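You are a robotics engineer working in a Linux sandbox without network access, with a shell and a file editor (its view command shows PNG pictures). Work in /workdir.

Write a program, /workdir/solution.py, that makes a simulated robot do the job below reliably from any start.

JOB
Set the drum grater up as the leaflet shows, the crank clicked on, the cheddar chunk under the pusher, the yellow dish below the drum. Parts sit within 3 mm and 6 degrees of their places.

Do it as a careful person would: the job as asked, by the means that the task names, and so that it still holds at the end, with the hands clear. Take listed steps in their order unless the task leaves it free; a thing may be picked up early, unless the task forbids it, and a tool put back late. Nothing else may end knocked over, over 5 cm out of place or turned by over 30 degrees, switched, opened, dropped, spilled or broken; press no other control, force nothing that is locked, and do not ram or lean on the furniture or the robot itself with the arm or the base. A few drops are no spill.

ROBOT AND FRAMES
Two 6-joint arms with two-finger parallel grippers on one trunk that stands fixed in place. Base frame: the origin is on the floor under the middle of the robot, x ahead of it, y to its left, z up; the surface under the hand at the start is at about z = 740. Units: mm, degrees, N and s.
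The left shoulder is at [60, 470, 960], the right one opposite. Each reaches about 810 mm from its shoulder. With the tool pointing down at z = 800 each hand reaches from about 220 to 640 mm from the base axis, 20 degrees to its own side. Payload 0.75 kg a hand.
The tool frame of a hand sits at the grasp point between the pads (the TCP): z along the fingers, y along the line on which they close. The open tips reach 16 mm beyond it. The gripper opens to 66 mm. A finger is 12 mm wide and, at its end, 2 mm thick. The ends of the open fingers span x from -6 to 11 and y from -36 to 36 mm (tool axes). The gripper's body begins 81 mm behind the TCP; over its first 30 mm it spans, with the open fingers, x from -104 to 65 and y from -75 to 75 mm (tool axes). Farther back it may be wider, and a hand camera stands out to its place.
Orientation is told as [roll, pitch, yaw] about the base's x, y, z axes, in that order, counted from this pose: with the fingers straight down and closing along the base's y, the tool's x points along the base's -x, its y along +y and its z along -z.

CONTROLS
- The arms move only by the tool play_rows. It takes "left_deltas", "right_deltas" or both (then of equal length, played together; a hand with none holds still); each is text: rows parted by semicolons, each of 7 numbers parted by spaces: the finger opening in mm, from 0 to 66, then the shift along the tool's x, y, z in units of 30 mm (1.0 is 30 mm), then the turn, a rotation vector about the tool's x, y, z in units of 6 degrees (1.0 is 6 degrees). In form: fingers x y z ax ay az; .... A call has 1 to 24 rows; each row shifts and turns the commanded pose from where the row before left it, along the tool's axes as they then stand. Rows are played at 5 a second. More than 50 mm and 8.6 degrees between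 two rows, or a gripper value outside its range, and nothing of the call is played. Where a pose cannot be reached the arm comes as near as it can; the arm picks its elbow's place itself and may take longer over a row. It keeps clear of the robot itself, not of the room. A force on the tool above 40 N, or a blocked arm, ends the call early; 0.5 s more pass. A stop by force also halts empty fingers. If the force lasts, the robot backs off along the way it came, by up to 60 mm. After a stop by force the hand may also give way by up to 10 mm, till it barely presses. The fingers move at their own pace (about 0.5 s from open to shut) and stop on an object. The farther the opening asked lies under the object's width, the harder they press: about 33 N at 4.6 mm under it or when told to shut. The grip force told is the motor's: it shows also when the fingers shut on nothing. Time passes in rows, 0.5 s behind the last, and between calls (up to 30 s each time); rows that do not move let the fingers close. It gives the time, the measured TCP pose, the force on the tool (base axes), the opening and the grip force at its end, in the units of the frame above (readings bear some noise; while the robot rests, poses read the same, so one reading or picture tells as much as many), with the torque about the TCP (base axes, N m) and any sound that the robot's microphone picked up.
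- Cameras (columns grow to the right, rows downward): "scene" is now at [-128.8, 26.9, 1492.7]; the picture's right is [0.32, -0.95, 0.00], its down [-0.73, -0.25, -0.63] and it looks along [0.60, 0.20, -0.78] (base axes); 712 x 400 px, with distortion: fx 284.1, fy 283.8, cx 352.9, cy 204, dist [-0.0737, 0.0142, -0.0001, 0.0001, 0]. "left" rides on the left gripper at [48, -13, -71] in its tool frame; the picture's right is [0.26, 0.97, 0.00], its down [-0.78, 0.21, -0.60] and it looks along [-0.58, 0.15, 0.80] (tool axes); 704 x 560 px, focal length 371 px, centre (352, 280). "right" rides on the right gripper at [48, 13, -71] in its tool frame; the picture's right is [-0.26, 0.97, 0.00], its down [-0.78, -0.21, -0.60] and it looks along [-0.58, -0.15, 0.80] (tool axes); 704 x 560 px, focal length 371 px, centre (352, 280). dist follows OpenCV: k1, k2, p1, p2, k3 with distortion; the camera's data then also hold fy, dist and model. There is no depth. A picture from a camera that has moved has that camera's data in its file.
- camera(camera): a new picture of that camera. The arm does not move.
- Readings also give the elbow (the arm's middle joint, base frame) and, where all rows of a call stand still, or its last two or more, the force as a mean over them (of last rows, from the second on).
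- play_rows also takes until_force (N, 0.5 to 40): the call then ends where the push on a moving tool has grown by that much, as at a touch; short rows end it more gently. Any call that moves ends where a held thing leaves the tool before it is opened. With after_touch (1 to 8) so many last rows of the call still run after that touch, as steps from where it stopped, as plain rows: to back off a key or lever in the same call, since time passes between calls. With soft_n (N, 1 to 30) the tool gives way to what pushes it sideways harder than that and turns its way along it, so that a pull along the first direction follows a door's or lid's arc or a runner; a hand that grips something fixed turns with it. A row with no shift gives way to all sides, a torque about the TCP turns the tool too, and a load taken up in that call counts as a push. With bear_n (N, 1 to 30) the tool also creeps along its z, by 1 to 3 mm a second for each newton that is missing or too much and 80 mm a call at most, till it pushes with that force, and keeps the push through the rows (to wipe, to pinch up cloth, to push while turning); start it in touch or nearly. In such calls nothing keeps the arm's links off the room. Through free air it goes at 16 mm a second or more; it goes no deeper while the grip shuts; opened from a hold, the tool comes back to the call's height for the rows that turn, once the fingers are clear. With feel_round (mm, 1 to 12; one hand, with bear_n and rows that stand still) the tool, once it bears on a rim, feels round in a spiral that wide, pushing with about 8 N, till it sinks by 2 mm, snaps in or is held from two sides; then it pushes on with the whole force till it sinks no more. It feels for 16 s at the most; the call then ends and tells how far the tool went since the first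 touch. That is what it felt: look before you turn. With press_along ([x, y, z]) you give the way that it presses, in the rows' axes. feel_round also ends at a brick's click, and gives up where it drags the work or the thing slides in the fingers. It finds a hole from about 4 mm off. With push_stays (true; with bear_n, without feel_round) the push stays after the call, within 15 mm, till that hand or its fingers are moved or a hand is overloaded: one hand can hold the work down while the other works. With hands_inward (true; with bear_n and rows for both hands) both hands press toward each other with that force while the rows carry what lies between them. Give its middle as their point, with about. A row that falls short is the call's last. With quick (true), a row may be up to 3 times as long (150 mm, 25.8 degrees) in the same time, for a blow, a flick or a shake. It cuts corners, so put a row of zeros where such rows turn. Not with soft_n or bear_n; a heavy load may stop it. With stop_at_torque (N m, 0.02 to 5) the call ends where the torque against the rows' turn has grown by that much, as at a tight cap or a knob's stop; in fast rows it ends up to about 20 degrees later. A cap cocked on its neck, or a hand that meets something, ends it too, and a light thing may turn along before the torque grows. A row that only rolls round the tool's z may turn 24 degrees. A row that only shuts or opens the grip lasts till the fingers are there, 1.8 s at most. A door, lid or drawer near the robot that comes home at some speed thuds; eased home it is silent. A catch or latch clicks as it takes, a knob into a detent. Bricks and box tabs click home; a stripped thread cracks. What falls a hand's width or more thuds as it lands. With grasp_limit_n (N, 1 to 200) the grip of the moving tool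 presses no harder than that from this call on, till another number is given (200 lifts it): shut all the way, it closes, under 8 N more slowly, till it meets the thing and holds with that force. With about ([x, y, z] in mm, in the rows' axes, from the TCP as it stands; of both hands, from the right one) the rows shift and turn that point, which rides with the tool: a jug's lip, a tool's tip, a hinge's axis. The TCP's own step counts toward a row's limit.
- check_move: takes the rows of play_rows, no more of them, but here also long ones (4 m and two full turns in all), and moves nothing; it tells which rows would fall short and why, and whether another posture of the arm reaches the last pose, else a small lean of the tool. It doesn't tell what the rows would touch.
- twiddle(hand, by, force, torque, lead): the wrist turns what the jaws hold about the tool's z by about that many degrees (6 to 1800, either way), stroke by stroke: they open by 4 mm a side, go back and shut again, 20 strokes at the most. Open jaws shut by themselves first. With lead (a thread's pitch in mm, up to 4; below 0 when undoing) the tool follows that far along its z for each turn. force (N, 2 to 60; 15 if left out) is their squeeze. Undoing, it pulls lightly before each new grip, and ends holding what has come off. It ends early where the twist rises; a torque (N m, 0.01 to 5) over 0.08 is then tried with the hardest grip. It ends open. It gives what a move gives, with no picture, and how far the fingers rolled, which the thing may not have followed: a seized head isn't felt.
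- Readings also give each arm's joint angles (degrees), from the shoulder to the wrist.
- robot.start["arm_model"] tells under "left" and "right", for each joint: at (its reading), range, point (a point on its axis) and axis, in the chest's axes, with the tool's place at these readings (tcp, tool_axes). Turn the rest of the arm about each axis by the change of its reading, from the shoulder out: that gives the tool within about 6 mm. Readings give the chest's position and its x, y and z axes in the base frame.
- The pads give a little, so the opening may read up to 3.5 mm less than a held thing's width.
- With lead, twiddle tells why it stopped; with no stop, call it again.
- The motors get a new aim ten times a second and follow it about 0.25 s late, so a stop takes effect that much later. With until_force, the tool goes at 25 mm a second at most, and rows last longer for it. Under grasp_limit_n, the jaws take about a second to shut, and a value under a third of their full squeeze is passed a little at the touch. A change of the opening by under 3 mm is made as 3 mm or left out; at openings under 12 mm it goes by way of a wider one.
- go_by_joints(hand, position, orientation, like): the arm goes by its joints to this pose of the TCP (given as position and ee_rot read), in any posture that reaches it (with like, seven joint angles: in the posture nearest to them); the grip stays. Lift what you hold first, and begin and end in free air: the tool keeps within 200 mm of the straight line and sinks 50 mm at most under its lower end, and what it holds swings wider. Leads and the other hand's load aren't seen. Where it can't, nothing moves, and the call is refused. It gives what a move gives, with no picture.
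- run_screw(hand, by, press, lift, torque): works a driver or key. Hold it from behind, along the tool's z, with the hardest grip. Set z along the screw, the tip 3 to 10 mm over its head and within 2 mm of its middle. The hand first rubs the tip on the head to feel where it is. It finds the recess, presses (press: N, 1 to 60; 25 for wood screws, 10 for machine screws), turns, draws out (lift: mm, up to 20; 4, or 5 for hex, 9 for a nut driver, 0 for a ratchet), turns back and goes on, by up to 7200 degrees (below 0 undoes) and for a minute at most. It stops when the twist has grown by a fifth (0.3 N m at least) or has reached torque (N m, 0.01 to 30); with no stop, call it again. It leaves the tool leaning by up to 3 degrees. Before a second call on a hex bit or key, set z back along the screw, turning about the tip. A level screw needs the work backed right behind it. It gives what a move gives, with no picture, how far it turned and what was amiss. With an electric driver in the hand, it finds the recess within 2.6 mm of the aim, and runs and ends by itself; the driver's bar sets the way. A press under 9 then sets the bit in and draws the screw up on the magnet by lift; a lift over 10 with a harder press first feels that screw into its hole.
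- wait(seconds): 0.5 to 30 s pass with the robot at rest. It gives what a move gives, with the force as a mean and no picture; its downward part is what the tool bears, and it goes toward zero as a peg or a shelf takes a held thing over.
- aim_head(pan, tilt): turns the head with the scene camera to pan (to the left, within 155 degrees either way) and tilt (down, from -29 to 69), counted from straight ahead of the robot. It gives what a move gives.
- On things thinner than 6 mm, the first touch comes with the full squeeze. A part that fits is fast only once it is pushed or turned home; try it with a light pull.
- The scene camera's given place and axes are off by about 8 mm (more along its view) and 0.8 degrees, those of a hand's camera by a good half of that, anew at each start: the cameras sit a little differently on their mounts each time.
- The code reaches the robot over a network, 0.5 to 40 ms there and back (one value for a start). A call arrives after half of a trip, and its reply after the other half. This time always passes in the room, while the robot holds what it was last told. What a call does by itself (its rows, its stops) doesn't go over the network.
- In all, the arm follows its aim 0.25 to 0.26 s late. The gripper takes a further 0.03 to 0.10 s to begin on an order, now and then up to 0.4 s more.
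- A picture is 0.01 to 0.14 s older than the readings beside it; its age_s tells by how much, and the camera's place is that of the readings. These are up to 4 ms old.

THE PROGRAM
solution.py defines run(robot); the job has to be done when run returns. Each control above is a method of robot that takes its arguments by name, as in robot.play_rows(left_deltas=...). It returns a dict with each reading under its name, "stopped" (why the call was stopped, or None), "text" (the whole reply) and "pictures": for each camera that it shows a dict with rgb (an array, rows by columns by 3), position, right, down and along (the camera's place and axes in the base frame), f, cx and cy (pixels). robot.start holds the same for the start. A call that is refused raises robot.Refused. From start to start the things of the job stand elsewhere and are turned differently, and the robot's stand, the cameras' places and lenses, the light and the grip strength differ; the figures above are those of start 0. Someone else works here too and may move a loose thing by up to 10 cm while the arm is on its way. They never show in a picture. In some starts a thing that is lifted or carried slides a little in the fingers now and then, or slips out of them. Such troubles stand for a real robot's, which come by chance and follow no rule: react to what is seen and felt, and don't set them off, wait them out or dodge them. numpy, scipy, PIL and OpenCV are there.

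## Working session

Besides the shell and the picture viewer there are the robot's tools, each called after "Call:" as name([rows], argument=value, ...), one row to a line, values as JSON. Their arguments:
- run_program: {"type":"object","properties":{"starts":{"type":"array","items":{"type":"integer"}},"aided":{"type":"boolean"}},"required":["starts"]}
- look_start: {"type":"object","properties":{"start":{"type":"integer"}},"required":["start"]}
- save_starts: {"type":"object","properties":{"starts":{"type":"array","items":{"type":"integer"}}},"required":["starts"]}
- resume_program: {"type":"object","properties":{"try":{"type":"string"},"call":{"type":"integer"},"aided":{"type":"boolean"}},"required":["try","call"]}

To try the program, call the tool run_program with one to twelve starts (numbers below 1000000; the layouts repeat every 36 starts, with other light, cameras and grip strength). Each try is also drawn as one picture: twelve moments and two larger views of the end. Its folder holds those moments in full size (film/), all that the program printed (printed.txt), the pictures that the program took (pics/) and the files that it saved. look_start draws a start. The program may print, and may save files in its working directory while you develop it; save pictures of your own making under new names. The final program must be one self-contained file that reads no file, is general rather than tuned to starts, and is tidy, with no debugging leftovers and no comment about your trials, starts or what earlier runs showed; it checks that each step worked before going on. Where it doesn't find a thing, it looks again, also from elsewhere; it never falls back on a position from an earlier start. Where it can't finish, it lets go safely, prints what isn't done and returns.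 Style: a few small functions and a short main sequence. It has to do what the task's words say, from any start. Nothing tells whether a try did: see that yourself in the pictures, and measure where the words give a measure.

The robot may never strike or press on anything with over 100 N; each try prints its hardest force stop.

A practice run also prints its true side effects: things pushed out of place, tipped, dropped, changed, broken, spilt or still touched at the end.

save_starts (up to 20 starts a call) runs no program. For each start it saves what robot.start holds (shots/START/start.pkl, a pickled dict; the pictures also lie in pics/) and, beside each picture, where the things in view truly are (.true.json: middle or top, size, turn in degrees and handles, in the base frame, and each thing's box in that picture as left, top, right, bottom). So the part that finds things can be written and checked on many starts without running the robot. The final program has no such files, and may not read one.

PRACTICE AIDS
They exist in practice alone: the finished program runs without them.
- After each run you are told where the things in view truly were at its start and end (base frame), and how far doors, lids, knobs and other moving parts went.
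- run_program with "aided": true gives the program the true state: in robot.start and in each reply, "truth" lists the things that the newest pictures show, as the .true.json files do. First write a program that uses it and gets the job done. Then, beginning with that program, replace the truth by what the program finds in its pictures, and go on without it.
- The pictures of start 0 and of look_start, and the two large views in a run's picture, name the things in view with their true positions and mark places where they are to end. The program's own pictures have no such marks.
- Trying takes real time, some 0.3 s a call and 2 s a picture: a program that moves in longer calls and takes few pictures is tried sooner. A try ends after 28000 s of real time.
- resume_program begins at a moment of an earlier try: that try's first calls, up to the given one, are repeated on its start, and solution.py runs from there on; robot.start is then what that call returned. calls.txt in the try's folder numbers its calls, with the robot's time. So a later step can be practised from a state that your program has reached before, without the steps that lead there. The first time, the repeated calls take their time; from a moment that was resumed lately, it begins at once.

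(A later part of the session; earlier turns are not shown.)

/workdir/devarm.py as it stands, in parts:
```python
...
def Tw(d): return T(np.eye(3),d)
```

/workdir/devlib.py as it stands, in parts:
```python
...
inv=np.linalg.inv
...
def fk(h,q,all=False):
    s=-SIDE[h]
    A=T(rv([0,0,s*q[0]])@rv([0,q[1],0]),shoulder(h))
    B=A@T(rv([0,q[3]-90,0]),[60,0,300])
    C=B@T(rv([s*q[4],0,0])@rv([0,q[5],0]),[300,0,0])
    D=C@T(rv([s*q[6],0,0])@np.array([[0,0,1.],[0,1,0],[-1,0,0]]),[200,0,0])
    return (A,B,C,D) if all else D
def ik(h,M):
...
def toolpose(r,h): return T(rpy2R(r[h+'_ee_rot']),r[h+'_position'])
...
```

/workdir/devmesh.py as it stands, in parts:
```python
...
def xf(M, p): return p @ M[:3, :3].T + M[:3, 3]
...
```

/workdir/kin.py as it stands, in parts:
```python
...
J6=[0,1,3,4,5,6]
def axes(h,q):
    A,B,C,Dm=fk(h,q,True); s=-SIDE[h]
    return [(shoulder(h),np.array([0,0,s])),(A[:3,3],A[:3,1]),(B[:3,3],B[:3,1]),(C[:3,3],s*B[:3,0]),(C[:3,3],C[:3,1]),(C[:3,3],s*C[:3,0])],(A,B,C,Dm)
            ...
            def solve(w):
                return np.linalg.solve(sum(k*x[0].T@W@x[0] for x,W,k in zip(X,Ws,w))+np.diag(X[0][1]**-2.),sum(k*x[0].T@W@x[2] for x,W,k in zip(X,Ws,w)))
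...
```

View /workdir/v/a.png

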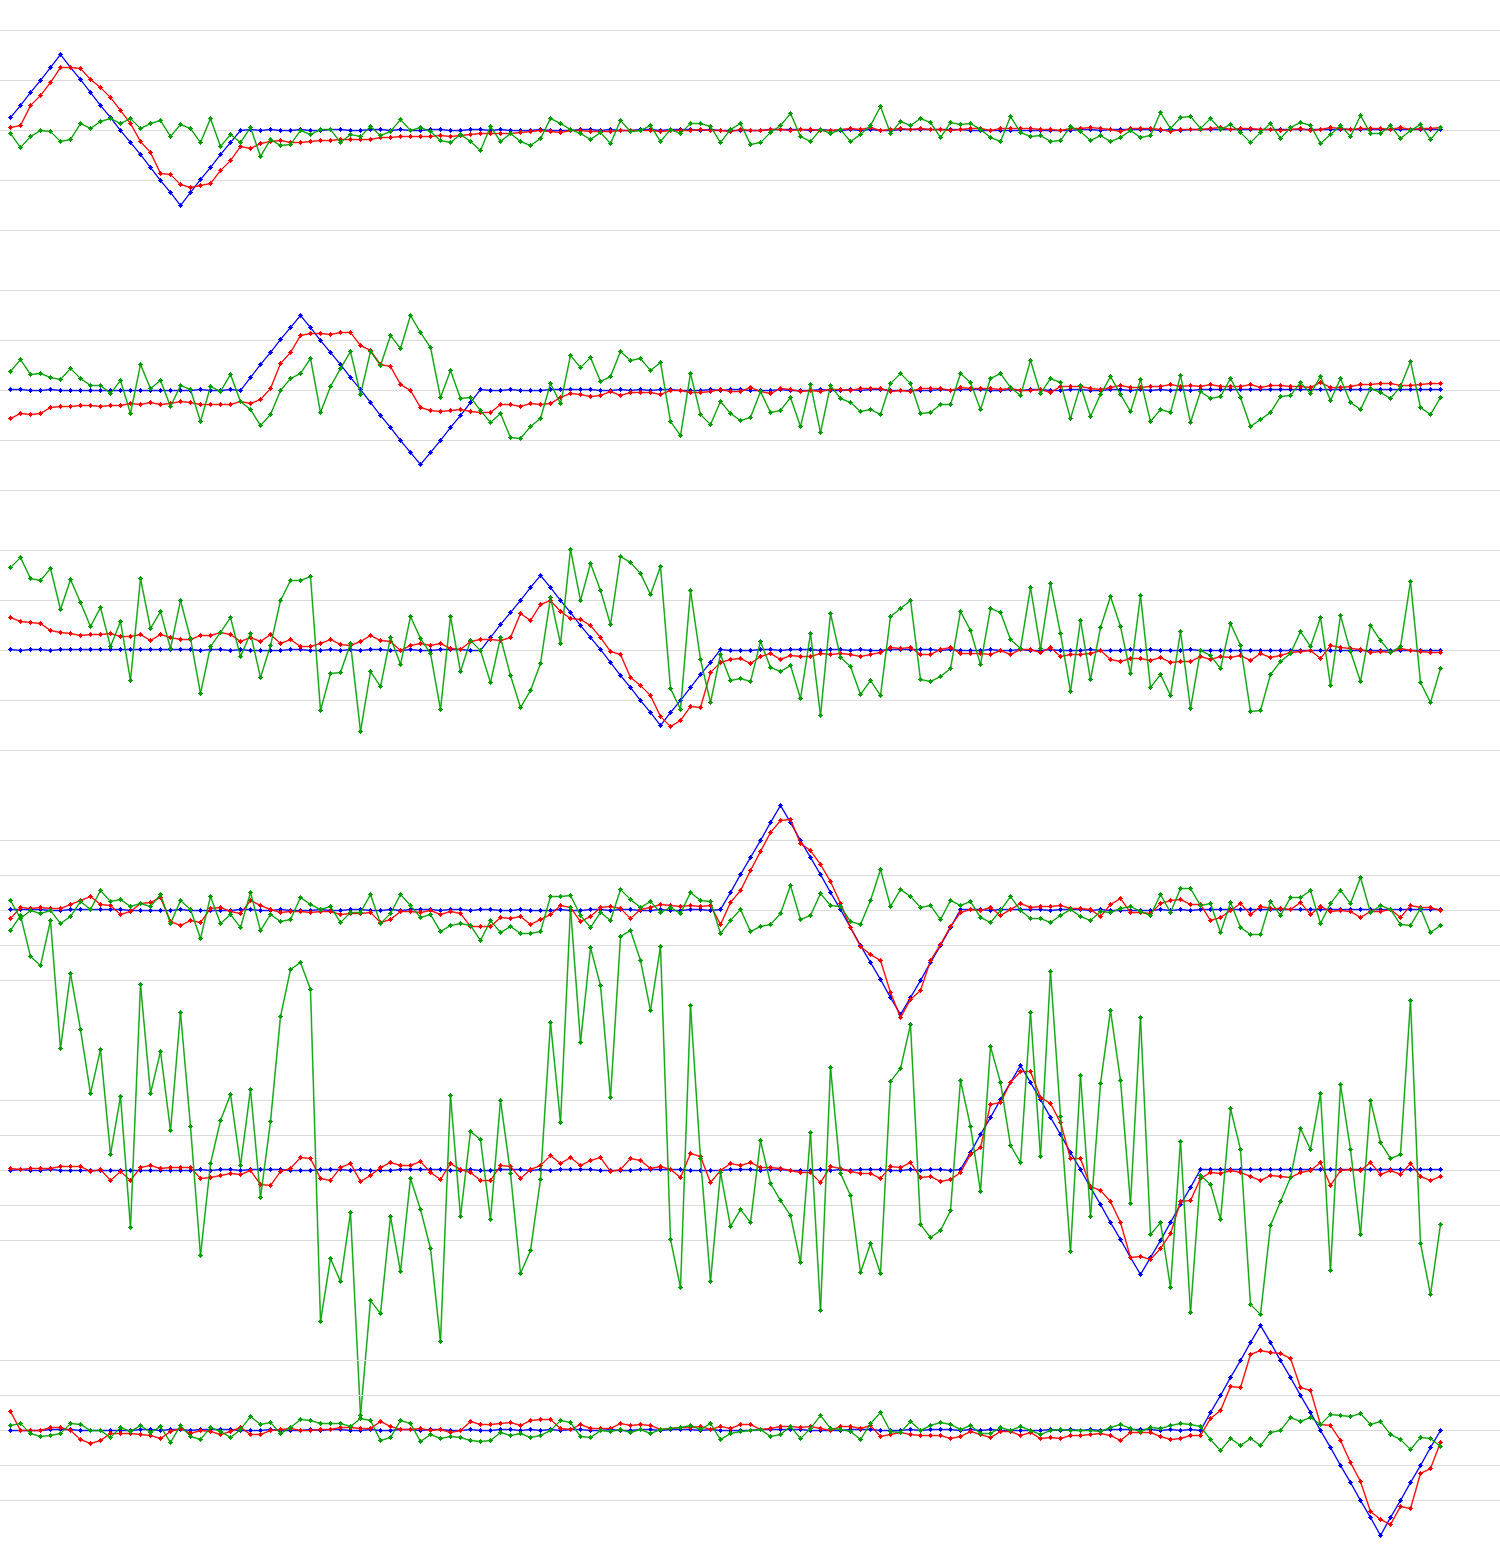

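```bash
cd /workdir; cat > t.py <<'E'
from kin import *
X=[]; prev={}
for o in D:
    h=o['h']; r=o['r']; Tm=toolpose(r,h); q=ik(h,Tm); qc=ik(h,o['cmd']); key=(o['s'],h)
    if key in prev:
        A0=prev[key]; q0,q1=ik(h,A0),qc; n=int(max(2,np.abs(q1-q0).max()/2.5))
        P=[fk(h,q0+(q1-q0)*k/n) for k in range(1,n+1)]
        lift=max([0]+[(885-p[2,3])/np.sin(np.pi*(k+1)/n) for k,p in enumerate(P[n//5:-n//5-1],n//5)])
        P=[Tw([0,0,lift*np.sin(np.pi*(k+1)/n)])@p for k,p in enumerate(P)]
        pl=np.zeros(6); qq=[q0]+[ik(h,p) for p in P]
        if all(a is not None for a in qq):
            for a,b in zip(qq,qq[1:]): pl=np.clip(pl+(b-a)[J6]/.5,-1,1)
            ax,(A,B,C,Dm)=axes(h,q)
            lev=lambda P:np.array([np.cross(P-p,[0,0,-1e-3])@a for p,a in ax])
            X.append((key,(qc-q)[J6],pl,lev(B[:3,3]),lev(C[:3,3]),lev(Tm[:3,3]),lev(xf(Tm,np.array([-100.,0,0])))))
    prev[key]=o['cmd']
for j in range(6):
    y=np.array([x[1][j] for x in X])
    A=np.array([[x[2][j],x[3][j]*(j==1),x[4][j]*(j in(1,2))-x[3][j]*(j==1),x[5][j]-x[4][j],x[6][j]-x[5][j],1] for x in X])
    c=np.linalg.lstsq(A,y,rcond=1e-6)[0]; print(j,c,'res',np.std(y-A@c).round(3),'std dq',y.std().round(2))
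    A=np.array([[x[2][j],(x[4][j]*.65+x[5][j]*.35+x[3][j]*.3*(j==1))+(x[6][j]-x[5][j])*.05] for x in X]);c=np.linalg.lstsq(A,y,rcond=1e-6)[0]; print('   simple',c,np.std(y-A@c).round(3))
    for key in prev:
        m=np.array([x[0]==key for x in X]); c=np.linalg.lstsq(A[m],y[m],rcond=1e-6)[0]; print('       ',key,c,np.std(y[m]-A[m]@c).round(3))
E
python3 t.py; python3 -c "
import pickle
d=pickle.load(open('shots/3/start.pkl','rb'))
print(d.keys()); print(d['text'][:1500]); print({k:v for k,v in d['pictures']['left'].items() if k!='rgb'}); print({k:v for k,v in d['pictures']['scene'].items() if k!='rgb'})"
```

```text
dict_keys(['stopped', 'text', 't', 'left_position', 'left_ee_rot', 'left_force', 'left_wrist_torque', 'left_finger_gap', 'left_grip_force', 'left_joint angles', 'left_elbow', 'right_position', 'right_ee_rot', 'right_force', 'right_wrist_torque', 'right_finger_gap', 'right_grip_force', 'right_joint angles', 'right_elbow', 'chest position', 'chest axes', 'head pan, tilt', 'pictures', 'arm_model'])
t: 0.0
left_position: [363.7, 204.6, 990.2]
left_ee_rot: [0.7, 1.0, -0.2]
left_force: [-0.3, 0.3, -0.9]
left_wrist_torque: [-0.05, 0.01, 0.01]
left_finger_gap: 66.0
left_grip_force: 0.0
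left_joint angles: [41.1, 10.4, 0.0, 90.1, 0.1, 80.8, 40.9]
left_elbow: [145.1, 396.0, 1244.1]
right_position: [279.6, -68.0, 1057.4]
right_ee_rot: [-0.9, 0.7, 0.5]
right_force: [-0.4, 0.2, 0.4]
right_wrist_torque: [-0.04, 0.04, 0.0]
right_finger_gap: 66.0
right_grip_force: 0.0
right_joint angles: [61.2, 21.3, 0.0, 61.2, 0.3, 98.7, 60.7]
right_elbow: [139.0, -326.1, 1217.9]
chest position: [0.1, -0.1, 960.0]
chest axes: [[1.0, 0.0, 0.0], [0.0, 1.0, 0.0], [0.0, 0.0, 1.0]]
head pan, tilt: [9.2, 47.5]
{'position': array([ 316.6,  190.5, 1062.8]), 'right': array([-0.2529,  0.9673,  0.017 ]), 'down': array([0.7856, 0.195 , 0.5872]), 'along': array([ 0.5646,  0.1618, -0.8093]), 'f': 370.8, 'cx': 352.0, 'cy': 280.0, 'age_s': 0.079}
{'position': array([-121.8,   13.9, 1497.9]), 'right': array([ 0.1605, -0.987 ,  0.    ]), 'down': array([-0.7273, -0.1182, -0.676 ]), 'along': array([ 0.6672,  0.1085, -0.7369]), 'f': 340.0, 'cx': 352.9, 'cy': 204.0, 'fy': 339.5, 'dist': array([-0.0737,  0.0142, -0.0001,  0.0001,  0.    ]), 'model': 'radial', 'age_s': 0.098}Traceback (most recent call last):
  File "/workdir/t.py", line 9, in <module>
    P=[Tw([0,0,lift*np.sin(np.pi*(k+1)/n)])@p for k,p in enumerate(P)]
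       ^^
NameError: name 'Tw' is not defined. Did you mean: 'T'?
```

```bash
cd /workdir; sed -i 's/Tw(\[0,0,lift\*np.sin(np.pi\*(k+1)\/n)\])/T(p=[0,0,lift*np.sin(np.pi*(k+1)\/n)])/' t.py; python3 t.py
```

```text
0 [ 0.26  0.    0.    0.    0.   -0.01] res 0.12 std dq 0.29
   simple [0.26 0.  ] 0.12
        (24, 'left') [0.3 0. ] 0.111
        (24, 'right') [0.27 0.  ] 0.056
        (15, 'left') [0.2 0. ] 0.134
        (15, 'right') [0.27 0.  ] 0.059
        (12, 'left') [0.27 0.  ] 0.101
        (12, 'right') [0.24 0.  ] 0.092
1 [ 0.73 -4.43  1.74  0.34 -0.5  -0.66] res 0.263 std dq 0.69
   simple [ 0.71 -2.05] 0.269
        (24, 'left') [ 0.63 -2.15] 0.339
        (24, 'right') [ 0.76 -2.15] 0.176
        (15, 'left') [ 0.67 -1.99] 0.174
        (15, 'right') [ 0.8  -1.98] 0.263
        (12, 'left') [ 0.71 -2.19] 0.211
        (12, 'right') [ 0.81 -1.81] 0.255
2 [ 0.39  0.   -7.7  -1.39  1.35  1.47] res 0.385 std dq 0.61
   simple [ 0.43 -2.17] 0.403
        (24, 'left') [ 0.54 -1.43] 0.533
        (24, 'right') [ 0.3 -2.1] 0.193
        (15, 'left') [ 0.44 -1.85] 0.207
        (15, 'right') [ 0.66 -2.31] 0.374
        (12, 'left') [ 0.39 -1.98] 0.276
        (12, 'right') [ 0.39 -3.39] 0.306
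3 [ 0.15  0.    0.   -3.32  0.61  0.09] res 0.197 std dq 0.35
   simple [ 0.12 -8.4 ] 0.2
        (24, 'left') [ 0.17 -6.72] 0.145
        (24, 'right') [ 0.09 -9.16] 0.142
        (15, 'left') [ 0.12 -9.  ] 0.258
        (15, 'right') [  0.13 -10.82] 0.176
        (12, 'left') [ 0.08 -9.85] 0.192
        (12, 'right') [ 0.14 -6.15] 0.161
4 [ 0.13 -0.    0.   -1.24 -0.45  0.01] res 0.249 std dq 0.29
   simple [ 0.12 -3.77] 0.249
        (24, 'left') [ 0.22 -0.8 ] 0.307
        (24, 'right') [ 0.1  -4.29] 0.167
        (15, 'left') [ 0.06 -7.7 ] 0.202
        (15, 'right') [0.25 0.05] 0.181
        (12, 'left') [ 0.06 -6.47] 0.203
        (12, 'right') [0.14 2.1 ] 0.199
5 [ 0.38 -0.    0.   -0.   -1.51 -0.03] res 0.248 std dq 0.46
   simple [  0.38 -20.49] 0.248
        (24, 'left') [  0.31 -52.66] 0.215
        (24, 'right') [  0.43 -60.05] 0.222
        (15, 'left') [ 0.5 35.7] 0.242
        (15, 'right') [ 0.43 32.3 ] 0.18
        (12, 'left') [  0.35 -80.77] 0.207
        (12, 'right') [  0.26 -13.48] 0.19
```

```bash
mkdir -p /workdir/src /workdir/old; cd /workdir; df -h . | tail -1; du -sh runs
cat > src/a_geometry.py <<'E'
"""Assembles the drum grater in the leaflet's order.

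The parts are found by fitting their shapes to the pictures. One Kalman filter holds their poses together with the errors
of the arms and cameras, so that every picture also calibrates the robot. Lengths are in mm, angles in degrees.
"""
from dataclasses import dataclass, field
from functools import cached_property

import cv2
import numpy as np
from numpy.linalg import inv, norm, solve
from scipy.spatial import ConvexHull, cKDTree
from scipy.spatial.transform import Rotation

TABLE = 740.0
OPEN = 66.0
SIDES = {"left": 1, "right": -1}
RANDOM = np.random.default_rng(0)


class Trouble(Exception):
    """A step did not go as planned."""


# ---------------------------------------------------------------------------------------------------------------- poses

def se3(twist):
    """Pose from a shift and a rotation vector; like the helpers below, it also takes arrays of them."""
    twist = np.asarray(twist, float)
    flat = twist.reshape(-1, 6)
    poses = np.tile(np.eye(4), (len(flat), 1, 1))
    poses[:, :3, :3] = Rotation.from_rotvec(flat[:, 3:], degrees=True).as_matrix()
    poses[:, :3, 3] = flat[:, :3]
    return poses.reshape(twist.shape[:-1] + (4, 4))


def log6(pose):
    turns = Rotation.from_matrix(pose[..., :3, :3].reshape(-1, 3, 3)).as_rotvec(degrees=True)
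    return np.concatenate([pose[..., :3, 3], turns.reshape(pose.shape[:-2] + (3,))], -1)


def shift(x=0, y=0, z=0):
    return se3(np.stack(np.broadcast_arrays(x, y, z, 0, 0, 0), -1))


def turn(x=0, y=0, z=0):
    return se3(np.stack(np.broadcast_arrays(0, 0, 0, x, y, z), -1))


def axes(x, y, z, origin=(0, 0, 0)):
    """Pose with the given axes."""
    pose = shift(*origin)
    pose[:3, :3] = Rotation.from_matrix(np.column_stack([x, y, z])).as_matrix()
    return pose


def placed(pose, points):
    return points @ np.swapaxes(pose[..., :3, :3], -1, -2) + pose[..., None, :3, 3]


def unit(vectors):
    return vectors / (norm(vectors, axis=-1, keepdims=True) + 1e-12)


def adjoint(pose):
    """Carries a small twist out of the pose's frame."""
    rotation = pose[:3, :3]
    return np.block([[rotation, np.cross(np.eye(3), np.radians(pose[:3, 3])) @ rotation], [np.zeros((3, 3)), rotation]])


def between(start, end, shares):
    """Poses at these shares of the straight way from start to end."""
    return start @ se3(np.multiply.outer(shares, log6(inv(start) @ end)))


def apart(a, b):
    """Distance and angle between poses."""
    twist = log6(inv(a) @ b)
    return norm(twist[..., :3], axis=-1), norm(twist[..., 3:], axis=-1)


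# ----------------------------------------------------------------------------------------------------------- kinematics

SHOULDERS = {side: shift(60, 470 * sign, 960) for side, sign in SIDES.items()}
LINKS = np.array([shift(), shift(), shift(60, 0, 300) @ turn(y=-90), shift(300), shift(), shift()])
JOINT_AXES = np.eye(6)[[5, 4, 4, 3, 4, 3]]
FLANGE = shift(200) @ turn(y=90)
JOINT_LIMITS = np.array([[-120, -80, 18, -160, 10, -171], [120, 68, 170, 160, 122, 171]])
MOUNTS = {side: axes([0.2558 * s, 0.9667, 0], [-0.7757, 0.2051 * s, -0.5968], [-0.5769, 0.1529 * s, 0.8024],
                     [48, -12.7 * s, -71]) for side, s in SIDES.items()}


def joint_steps(q):
    """Pose of each link in the one before it."""
    return LINKS @ se3(np.asarray(q)[..., None] * JOINT_AXES)


def link_poses(q):
    """Poses of the six links in the shoulder's frame."""
    poses = joint_steps(q)
    for joint in range(1, 6):
        poses[..., joint, :, :] = poses[..., joint - 1, :, :] @ poses[..., joint, :, :]
    return poses


def forward(q):
    return link_poses(q)[..., 5, :, :] @ FLANGE


def inverse(tool):
    """Joint angles for a tool pose in the shoulder's frame; out of reach, the elbow comes out past its limit."""
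    hand = tool @ inv(FLANGE)
    x, y, z = np.moveaxis(hand[..., :3, 3], -1, 0)
    upper, fore = np.hypot(60, 300), 300
    span = np.clip(norm(hand[..., :3, 3], axis=-1), 30, upper + fore - 1e-3)
    waist, rise = np.degrees(np.arctan2(y, x)), np.degrees(np.arctan2(z, np.hypot(x, y)))
    lift = np.degrees(np.arccos((upper ** 2 + span ** 2 - fore ** 2) / (2 * upper * span)))
    pitch = np.degrees(np.arccos((fore ** 2 + span ** 2 - upper ** 2) / (2 * fore * span))) - rise
    shoulder = np.degrees(np.arctan2(300, 60)) - rise - lift
    w = turn(y=-pitch) @ turn(z=-waist) @ hand
    wrist = np.degrees([np.arctan2(w[..., 1, 0], -w[..., 2, 0]), np.arccos(np.clip(w[..., 0, 0], -1, 1)),
                        np.arctan2(w[..., 0, 1], w[..., 0, 2])])
    return np.stack([waist, shoulder, pitch + 90 - shoulder, *wrist], -1)


def joint_room(q):
    """Degrees left to the nearest joint limit."""
    return np.minimum(q - JOINT_LIMITS[0], JOINT_LIMITS[1] - q).min(-1)


def sag(q):
    """How far the hand's weight drags each joint from its command."""
    links = link_poses(q)
    weight = (links[..., 5, :, :] @ FLANGE @ [-10, 0, -130, 1])[..., None, :3]
    joint_axes = np.einsum("...jab,jb->...ja", links[..., :3, :3], JOINT_AXES[:, 3:])
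    return np.cross(joint_axes, weight - links[..., :3, 3])[..., 2] * [0, -0.0023, -0.0022, -0.0084, -0.0038, -0.015]


E
cat > src/b_shapes.py <<'E'
# --------------------------------------------------------------------------------------------------------------- shapes

def skin(rings):
    """Triangles that join each ring of corners to the next."""
    a, b = rings, np.roll(rings, -1, 1)
    return np.concatenate([np.stack([a[:-1], b[:-1], b[1:]], 2), np.stack([a[:-1], b[1:], a[1:]], 2)]).reshape(-1, 3, 3)


def loft(sections, pose=np.eye(4), steps=4):
    """Solid whose sections are rounded boxes: half length, half width, corner radius, height."""
    angle = np.concatenate([np.linspace(quarter, quarter + 1, steps) for quarter in range(4)]) * np.pi / 2
    sx, sy = np.repeat([1, -1, -1, 1], steps), np.repeat([1, 1, -1, -1], steps)
    rings = [np.c_[sx * (x - r) + r * np.cos(angle), sy * (y - r) + r * np.sin(angle), 0 * angle + z]
             for x, y, r, z in sections]
    return skin(placed(pose, np.array(rings)))


def lathe(profile, pose=np.eye(4), steps=9):
    return loft([(r, r, r, z) for r, z in profile], pose, steps)


def block(x, y, r, bottom, top, pose=np.eye(4), steps=4):
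    return loft([(0, 0, 0, bottom), (x, y, r, bottom), (x, y, r, top), (0, 0, 0, top)], pose, steps)


class Shape:
    """Coloured solids, with the edges between their faces and points spread over their surface."""

    def __init__(self, *solids):
        faces = np.concatenate([triangles for _, triangles in solids])
        owner = np.repeat(np.arange(len(solids)), [len(triangles) for _, triangles in solids])
        normals = np.cross(faces[:, 1] - faces[:, 0], faces[:, 2] - faces[:, 0])
        keep = norm(normals, axis=1) > 1e-4
        self.faces, self.normals, self.owner = faces[keep], unit(normals[keep]), owner[keep]
        self.colours = np.array([colour for colour, _ in solids])[self.owner]
        self.corners = np.unique(self.faces.reshape(-1, 3).round(3), axis=0)
        self.centre = (self.corners.min(0) + self.corners.max(0)) / 2
        self.radius = norm(self.corners - self.centre, axis=1).max()

    @cached_property
    def edges(self):
        """Both ends of each edge, the two faces that meet there, and whether they make a crease."""
        sides = {(owner, *face[k], *face[k - 2]): index
                 for index, (owner, face) in enumerate(zip(self.owner, self.faces.round(3).tolist())) for k in range(3)}
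        pairs = [(key[1:], (index, sides.get((key[0], *key[4:], *key[1:4]), index))) for key, index in sides.items()]
        ends, faces = np.array([p[0] for p in pairs]).reshape(-1, 2, 3), np.array([p[1] for p in pairs])
        flatness = (self.normals[faces[:, 0]] * self.normals[faces[:, 1]]).sum(1)
        keep = (faces[:, 0] < faces[:, 1]) & (flatness < 0.9999)
        return ends[keep], faces[keep], flatness[keep] < 0.8

    @cached_property
    def surface(self):
        """Points about 3 mm apart, and the face that each lies on."""
        points, owners = [], []
        for index, face in enumerate(self.faces):
            shares = np.linspace(0, 1, int(norm(face - face[[1, 2, 0]], axis=1).max() / 2.5) + 2)
            u, v = (grid[np.add.outer(shares, shares) <= 1.001] for grid in np.meshgrid(shares, shares))
            points.append(np.c_[u, v, 1 - u - v] @ face)
            owners.append(np.full(len(u), index))
        points, owners = np.concatenate(points), np.concatenate(owners)
        order = RANDOM.permutation(len(points))
        keep = RANDOM.permutation(order[np.unique(np.floor(points[order] / 3), axis=0, return_index=True)[1]])
        return points[keep], owners[keep]


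def fingers(gap):
    """The two fingers in the tool's frame."""
    sections = [(-25, 21.8, 6.4, 30, -50), (-14.4, 15.5, 3.45, 17.6, -20), (-1.7, 8.25, 0, 1.73, 16.2)]
    rings = np.array([[[x1, y0, z], [x1, y1, z], [x0, y1, z], [x0, y0, z]] for x0, x1, y0, y1, z in sections])
    finger = skin(np.concatenate([rings[:1, [0] * 4], rings, rings[-1:, [0] * 4]])) + [0, gap / 2, 0]
    return Shape(("black", finger), ("black", (finger * [1, -1, 1])[:, ::-1]))


FINGER_BALLS = np.array([(x, y, z, r) for xs, y, z, r in [
    ((0.5, 6), 1, 14.5, 1.8), ((-1, 7), 2.6, 8, 2.8), ((-3, 7), 5.2, 0, 4.2), ((-5, 7.5), 7.8, -10, 5.8),
    ((-7.5, 8.5), 11, -22, 7.8), ((-10, 9), 15, -37, 10.3), ((-13, 11), 19, -55, 13), ((-10, 10), 20, -73, 13)] for x in xs])
PALM_BALLS = np.array([(0, y, -98, 25) for y in (-56, -28, 0, 28, 56)] + [(0, 0, z, 36) for z in (-130, -165, -200)]
                      + [(-78, 0, -122, 35), (-45, 0, -130, 27), (48, -12, -88, 21), (48, 12, -88, 21)], float)
BALL_RADII = np.r_[FINGER_BALLS[:, 3], FINGER_BALLS[:, 3], PALM_BALLS[:, 3], [33] * 6, [45] * 5]


def hand_balls(gap):
    """Centres of balls that fill the hand, in the tool's frame."""
    finger = FINGER_BALLS[:, :3] + np.multiply.outer(gap, [0, 0.5, 0])[..., None, :]
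    palm = np.broadcast_to(PALM_BALLS[:, :3], finger.shape[:-2] + (len(PALM_BALLS), 3))
    return np.concatenate([finger, finger * [1, -1, 1], palm], -2)


def arm_balls(q, gap):
    """Centres of balls that fill the hand and the arm, in the shoulder's frame."""
    links = link_poses(q)
    return np.concatenate([placed(links[..., 5, :, :] @ FLANGE, hand_balls(gap)),
                           placed(links[..., 2, :, :], np.outer(np.arange(6), [50, 0, 0])),
                           placed(links[..., 1, :, :], np.outer(np.arange(1, 6), [0, 0, 58]))], -2)


E
cat > src/c_parts.py <<'E'
# ---------------------------------------------------------------------------------------------------------------- parts

SHAPES = {
    "base": Shape(
        ("teal", block(100, 52, 29.8, 0, 15.8, steps=7)),
        ("teal", lathe([(40, 15.8), (40, 19), (36.6, 19), (36.6, 15.8)], shift(-50))),
        ("teal", loft([(22.1, 20.2, 3.6, 15.8), (22.1, 20.2, 3.6, 40), (15.2, 13.2, 0, 40), (15.2, 13.2, 0, 15.8)],
                      shift(40)))),
    "housing": Shape(
        ("teal", lathe([(28.4, -40), (32.9, -40), (32.9, 40), (8.4, 40), (8.4, 36), (28.4, 36), (28.4, -40)],
                       shift(z=55) @ turn(y=90))),
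        ("teal", loft([(24.8, 20.8, 2.7, 77), (24.8, 20.8, 2.7, 101), (20.9, 16.8, 0, 101), (20.9, 16.8, 0, 77)])),
        ("teal", loft([(0, 0, 0, 21), (15.3, 13.3, 0, 21), (15.3, 13.3, 0, 0), (20.8, 19, 2.6, 0), (20.8, 19, 2.6, 31)]))),
    "dish": Shape(("yellow", lathe([(0, 0), (34.1, 0), (43.1, 43), (41.7, 43), (32.3, 4.7), (0, 4.7)]))),
    "drum": Shape(
        ("white", lathe([(25, 14.8), (25, 0), (27.8, 0), (27.8, 14.8), (25, 14.8)])),
        ("steel", lathe([(25, 84.2), (25, 14.8), (27.8, 14.8), (27.8, 84.2)])),
        ("white", lathe([(0, 84.2), (27.9, 84.2), (27.9, 88.8), (26.2, 90.4), (0, 90.4)])),
        ("white", lathe([(7.4, 90.4), (7.4, 95.9), (0, 95.9)], steps=5)),
        ("white", block(4.7, 4.7, 0, 95.9, 110))),
    "crank": Shape(
        ("white", loft([(0, 0, 0, 15), (5.4, 5.4, 0, 15), (5.4, 5.4, 0, 0), (12.1, 12.1, 8, 0), (12.1, 12.1, 8, 18.9),
                        (0, 0, 0, 18.9)], steps=5)),
        ("white", block(36.75, 9.1, 8.5, 0, 9, shift(41.75), steps=5)),
        ("teal", lathe([(8.35, 9), (11.4, 40.3), (8.1, 46), (0, 46)], shift(68.2), steps=6))),
    "cheddar": Shape(("orange", block(18.4, 14.2, 0, 0, 42))),
    "pusher": Shape(("white", block(20.2, 16.05, 0, 0, 56.2)), ("white", block(26, 22, 7.35, 56.2, 66))),
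    "column": Shape(("white", loft([(0, 0, 0, 0), (14, 12, 0, 0), (15, 13, 0, 1), (15, 13, 0, 74), (14, 12, 0, 75),
                                    (0, 0, 0, 75)]))),
    "chute": Shape(("clear", loft([(25.55, 21.7, 0, 0), (28.5, 24.5, 3, 0), (28.5, 24.5, 3, 11.8), (24.4, 20.4, 2.7, 11.8),
                                   (24.4, 20.4, 2.7, 60), (21.2, 17.2, 0, 60), (21.2, 17.2, 0, 12.1),
                                   (25.55, 21.7, 0, 12.1), (25.55, 21.7, 0, 0)]))),
}


E
cat > src/d_belief.py <<'E'
# --------------------------------------------------------------------------------------------------------------- belief

@dataclass
class Frame:
    parent: str
    slot: slice
    rest: np.ndarray
    error: np.ndarray = field(default_factory=lambda: np.eye(4))


class Belief:
    """A tree of frames that hang from the room, with one covariance over the errors of all of them."""

    def __init__(self):
        self.frames, self.cov = {}, np.zeros((0, 0))

    def put(self, name, parent, pose, sigma):
        """Sets a frame afresh, independent of all others."""
        if name in self.frames:
            slot = self.frames[name].slot
        else:
            slot = slice(len(self.cov), len(self.cov) + 6)
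            self.cov = np.pad(self.cov, (0, 6))
        self.frames[name] = Frame(parent, slot, pose)
        self.cov[slot], self.cov[:, slot] = 0, 0
        self.loosen(name, sigma)

    def loosen(self, name, sigma, axes_of=None):
        """Adds uncertainty to a frame, along its own axes or those of the pose axes_of."""
        slot = self.frames[name].slot
        carry = np.eye(6) if axes_of is None else adjoint(inv(self.pose(name)) @ axes_of)
        self.cov[slot, slot] += carry @ np.diag(np.square(sigma)) @ carry.T

    def fade(self, name, keep, sigma):
        """Forgets part of a frame's error."""
        frame = self.frames[name]
        frame.error = se3(keep * log6(frame.error))
        self.cov[frame.slot] *= keep
        self.cov[:, frame.slot] *= keep
        self.loosen(name, np.multiply(sigma, np.sqrt(1 - keep ** 2)))

    def chain(self, name):
        """A frame's pose in the room, and how its twist depends on the errors."""
        pose, jacobian = np.eye(4), np.zeros((6, len(self.cov)))
        while name != "room":
            frame = self.frames[name]
            jacobian[:, frame.slot] = adjoint(inv(pose))
            pose, name = frame.rest @ frame.error @ pose, frame.parent
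        return pose, jacobian

    def pose(self, name, seen_from="room"):
        if seen_from != "room":
            return inv(self.pose(seen_from)) @ self.pose(name)
        frame = self.frames.get(name)
        return np.eye(4) if name == "room" else self.pose(frame.parent) @ frame.rest @ frame.error

    def relative(self, name, seen_from):
        """Pose of one frame in another, with its jacobian and covariance."""
        (pose, jacobian), (origin, origin_jacobian) = self.chain(name), self.chain(seen_from)
        jacobian = jacobian - adjoint(inv(pose) @ origin) @ origin_jacobian
        return inv(origin) @ pose, jacobian, jacobian @ self.cov @ jacobian.T

    def attach(self, name, parent):
        """Hangs a frame from another parent, leaving it where it is."""
        pose, jacobian, _ = self.relative(name, parent)
        slot = self.frames[name].slot
        self.cov[slot] = jacobian @ self.cov
        self.cov[:, slot] = self.cov @ jacobian.T
        self.frames[name] = Frame(parent, slot, pose)

    def fuse(self, jacobian, before, twist, after):
        """Takes in that a relative pose, with covariance before, has been found to be off by twist, with covariance after."""
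        gain = solve(before, jacobian @ self.cov).T
        self.cov -= gain @ (before - after) @ gain.T
        self.cov = (self.cov + self.cov.T) / 2
        for frame, step in zip(self.frames.values(), se3((gain @ twist).reshape(-1, 6))):
            frame.error = frame.error @ step

    def hold_to(self, name, seen_from, pose, sigma, axes_of=None):
        """Takes in that a frame lies at this pose in another, to within sigma along its own axes or those of axes_of."""
        now, jacobian, cov = self.relative(name, seen_from)
        carry = np.eye(6) if axes_of is None else adjoint(inv(self.pose(name)) @ axes_of)
        before = cov + carry @ np.diag(np.square(sigma)) @ carry.T
        self.fuse(jacobian, before, log6(inv(now) @ pose), 0 * before)


E
cat > src/e_vision.py <<'E'
# --------------------------------------------------------------------------------------------------------------- vision

DIRECTIONS = 8


class Picture:
    """A picture without distortion, and what stood between its camera and the parts."""

    def __init__(self, camera, shot, joints, gaps):
        self.camera, self.joints, self.gaps = camera, joints, gaps
        rgb, self.f, self.centre = shot["rgb"], shot["f"], np.array([shot["cx"], shot["cy"]]) - 0.5
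        if "dist" in shot:
            lens = np.array([[self.f, 0, self.centre[0]], [0, shot["fy"], self.centre[1]], [0, 0, 1]])
            self.f, self.centre = 1.5 * self.f, 1.5 * self.centre
            ideal = np.array([[self.f, 0, self.centre[0]], [0, self.f, self.centre[1]], [0, 0, 1]])
            size = (rgb.shape[1] * 3 // 2, rgb.shape[0] * 3 // 2)
            maps = cv2.initUndistortRectifyMap(lens, np.array(shot["dist"]), None, ideal, size, cv2.CV_32FC1)
            rgb = cv2.remap(rgb, *maps, cv2.INTER_CUBIC)
        self.rgb, self.size = rgb, np.array(rgb.shape[1::-1])

    @cached_property
    def tones(self):
        """Brightness and two colour differences, all logarithmic."""
        logs = np.log(cv2.GaussianBlur(self.rgb.astype(np.float32), (0, 0), 0.7) + 25)
        return cv2.transform(logs, np.array([[1 / 3, 1 / 3, 1 / 3], [1, 0, -1], [-0.58, 1.16, -0.58]]))

    @cached_property
    def edge_maps(self):
        """How clearly an edge of each direction passes near each pixel, with a narrow and a wide tolerance."""
        gx, gy = (cv2.Sobel(self.tones, cv2.CV_32F, *order, scale=1 / 8) for order in ((1, 0), (0, 1)))
        xx, xy, yy = (cv2.transform(a * b, np.ones((1, 3))) for a, b in ((gx, gx), (gx, gy), (gy, gy)))
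        angles = np.arange(DIRECTIONS) * np.pi / DIRECTIONS
        slopes = [np.sqrt(np.abs(xx * c * c + 2 * xy * c * s + yy * s * s))
                  for c, s in zip(np.cos(angles).tolist(), np.sin(angles).tolist())]
        edges = [np.maximum(slope - 1.5 * slopes[k - DIRECTIONS // 2] - 0.008, 0) for k, slope in enumerate(slopes)]
        edges = [edge / (edge + 0.02) for edge in edges]
        return [np.array([cv2.GaussianBlur(cv2.dilate(edge, np.ones((size, size))), (0, 0), blur) for edge in edges])
                for size, blur in ((1, 1), (5, 2.5))]

    def project(self, points):
        return points[..., :2] / np.maximum(points[..., 2:], 5) * self.f + self.centre

    def covers(self, points):
        pixels = self.project(points)
        return (points[..., 2] > 20) & (pixels > 4).all(-1) & (pixels < self.size - 5).all(-1)

    def edge_pixels(self, view, points, directions):
        """Where edge points fall in the picture, and the edges' normals there."""
        pixels = self.project(placed(view, points))
        along = unit(self.project(placed(view, points + 0.1 * directions)) - pixels)
        return pixels, along[..., ::-1] * [-1, 1]

    def read(self, maps, layers, pixels):
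        columns, rows = np.moveaxis(np.clip(np.rint(pixels), 0, self.size - 1).astype(int), -1, 0)
        return maps[layers, rows, columns]

    def edge_support(self, views, points, directions, wide):
        pixels, normals = self.edge_pixels(views, points, directions)
        layers = np.rint(np.arctan2(normals[..., 1], normals[..., 0]) * DIRECTIONS / np.pi).astype(int) % DIRECTIONS
        return self.read(self.edge_maps[wide], layers, pixels)

    def nearest_edges(self, pixels, normals, reach):
        """Offset along each normal to the edge that suits best, and how clear that edge is."""
        steps = np.arange(-np.ceil(reach) - 1.5, np.ceil(reach) + 1.6, 0.5)
        lines = pixels[:, None] + normals[:, None] * steps[:, None]
        beside = (normals[:, ::-1] * [-1.5, 1.5])[:, None]
        tones = sum(cv2.remap(self.tones, (lines + k * beside).astype(np.float32), None, cv2.INTER_LINEAR,
                              borderMode=cv2.BORDER_REPLICATE) for k in (-1, 0, 1)) / 3
        slope = norm(tones[:, 3:] - tones[:, :-3], axis=2)
        before, here, after, offsets = slope[:, :-2], slope[:, 1:-1], slope[:, 2:], steps[2:-3] + 0.25
        merit = (here > before) * (here >= after) * here / (here + 0.06) * np.exp(-2 * (offsets / reach) ** 2)
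        best = np.arange(len(pixels)), merit.argmax(1)
        nudge = 0.25 * (before - after)[best] / np.minimum((before - 2 * here + after)[best], -1e-6)
        return offsets[best[1]] + np.clip(nudge, -0.5, 0.5), np.clip((here[best] - 0.02) / 0.06, 0, 1) * (merit[best] > 0)


def behind_faces(points, faces):
    """Which points lie behind any of the triangles, all in the camera's frame."""
    normals = np.cross(faces[:, 1] - faces[:, 0], faces[:, 2] - faces[:, 0])
    depths = (normals * faces[:, 0]).sum(1)
    faces, normals, depths = (a[depths < 0].astype(np.float32) for a in (faces, normals, depths))
    nearer = (points - unit(points)).astype(np.float32)
    covered = nearer @ normals.T < depths
    for k in range(3):
        covered &= nearer @ np.cross(faces[:, k - 1], faces[:, k]).T <= 0
    return covered.any(1)


def behind_balls(points, centres, radii):
    along = unit(points) @ centres.T
    return ((along > 0) & (along < norm(points, axis=1)[:, None]) & ((centres ** 2).sum(1) - along ** 2 < radii ** 2)).any(1)


def outline(shape, view, count):
    """About count points on the edges that a camera sees of a shape at the pose view, and the edges' directions."""
    ends, faces, crease = shape.edges
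    front = (shape.normals * (inv(view)[:3, 3] - shape.faces[:, 0])).sum(1) > 0
    ends = ends[(front[faces].sum(1) == 1) | (crease & front[faces].any(1))]
    rays = unit(placed(view, ends))
    lengths = norm(rays[:, 1] - rays[:, 0], axis=1) + 1e-9
    marks = (np.arange(count) + 0.5) / count * lengths.sum()
    index = np.searchsorted(lengths.cumsum(), marks)
    spans = ends[index, 1] - ends[index, 0]
    points = ends[index, 1] - spans * ((lengths.cumsum()[index] - marks) / lengths[index])[:, None]
    seen = ~behind_faces(placed(view, points), placed(view, shape.faces))
    return points[seen], unit(spans[seen])


def pixel_jacobian(picture, view, points, normals):
    """How far edge points move along their normals with a twist of their shape."""
    seen = placed(view, points)
    pull = np.c_[normals, -(normals * seen[:, :2]).sum(1) / seen[:, 2]] * picture.f / seen[:, 2:] @ view[:3, :3]
    return np.c_[pull, np.radians(np.cross(points, pull))]


def search_twist(score, cov, count=1500):
    """The twist with the best score among those that the covariance allows, by ever narrower sampling."""
    root, mean, spread = np.linalg.cholesky(cov), np.zeros(6), 1.3 * np.eye(6)
    for stage in range(7):
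        draws = mean + RANDOM.standard_normal((count if stage == 0 else 400, 6)) @ spread.T
        merit = 60 * score(se3(draws @ root.T), stage < 4) - 0.5 * (draws ** 2).sum(1)
        best = draws[np.argsort(-merit)[:20]]
        mean = best[:1 if stage < 2 else 5].mean(0)
        spread = np.linalg.cholesky(0.7 * np.cov(best.T) + 0.05 * spread @ spread.T)
    return root @ mean


def fit_edges(picture, view, points, directions, cov, twist):
    """Refines a twist till the edge points lie on edges; gives it, its covariance and the share of points that do."""
    scale = picture.f / np.median(placed(view, points)[:, 2])
    slack = np.hypot(0.45, 0.22 * scale)
    for reach in (3 + 3 * slack, 2 + 2 * slack, 1.5 + 1.5 * slack):
        now = view @ se3(twist)
        pixels, normals = picture.edge_pixels(now, points, directions)
        offsets, clarity = picture.nearest_edges(pixels, normals, reach)
        jacobian, step = pixel_jacobian(picture, now, points, normals), np.zeros(6)
        for _ in range(4):
            misses = offsets - jacobian @ step
            weighted = jacobian.T * clarity / (1 + (misses / (0.3 * reach)) ** 2) / (slack ** 2 * max(len(points) / 14, 4))
            after = inv(weighted @ jacobian + inv(cov))
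            step = after @ (weighted @ offsets - solve(cov, twist))
        twist = twist + step
    return twist, after, np.mean(np.sqrt(clarity) * (np.abs(offsets - jacobian @ step) < 1.8 * slack))


E
cat > t.py <<'E'
import glob,time
t=time.time()
for f in sorted(glob.glob('src/[a-e]_*.py')): exec(open(f).read())
print(time.time()-t)
import devlib as dl
q=np.array([[20,10,80,30,60,-100.],[-50,30,40,-100,20,150]])
print(inverse(forward(q)), np.abs(SHOULDERS['right']@forward(q[0])-dl.fk('right',np.insert(q[0],2,0))).max(), sag(q))
for n,s in SHAPES.items():
    t=time.time(); print(n,len(s.faces),len(s.edges[0]),len(s.surface[0]),time.time()-t)
f=fingers(40); print(len(f.edges[0]), f.normals[:3],f.faces[:3].mean(1)); print(arm_balls(q,np.array([30,40.])).shape,len(BALL_RADII))
E
python3 t.py
```

```text
/dev/vda        252G  2.0G   80G   3% /
327M	runs
0.3712453842163086
[[  20.   10.   80.   30.   60. -100.]
 [ -50.   30.   40. -100.   20.  150.]] 1.1368683772161603e-13 [[ 0.          1.02276189  0.73369156 -0.32989904  0.11023241 -0.07698875]
 [-0.          1.24040877  0.7421626   0.2425157   0.00274229  0.11748833]]
base 364 252 6498 0.08493423461914062
housing 508 372 6516 0.11537408828735352
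dish 256 192 2984 0.03864026069641113
drum 704 524 4332 0.10248923301696777
crank 276 212 1240 0.024013280868530273
cheddar 16 12 854 0.003001689910888672
pusher 80 60 1762 0.010014533996582031
column 32 28 1287 0.0060575008392333984
chute 160 120 2516 0.023952722549438477
34 [[ 0.9786535  -0.          0.20551723]
 [ 0.          0.92416688  0.38198898]
 [-0.94287423  0.          0.33314889]] [[ 19.7         38.         -40.        ]
 [ -5.86666667  45.86666667 -40.        ]
 [-21.46666667  33.28333333 -40.        ]]
(2, 55, 3) 55
```

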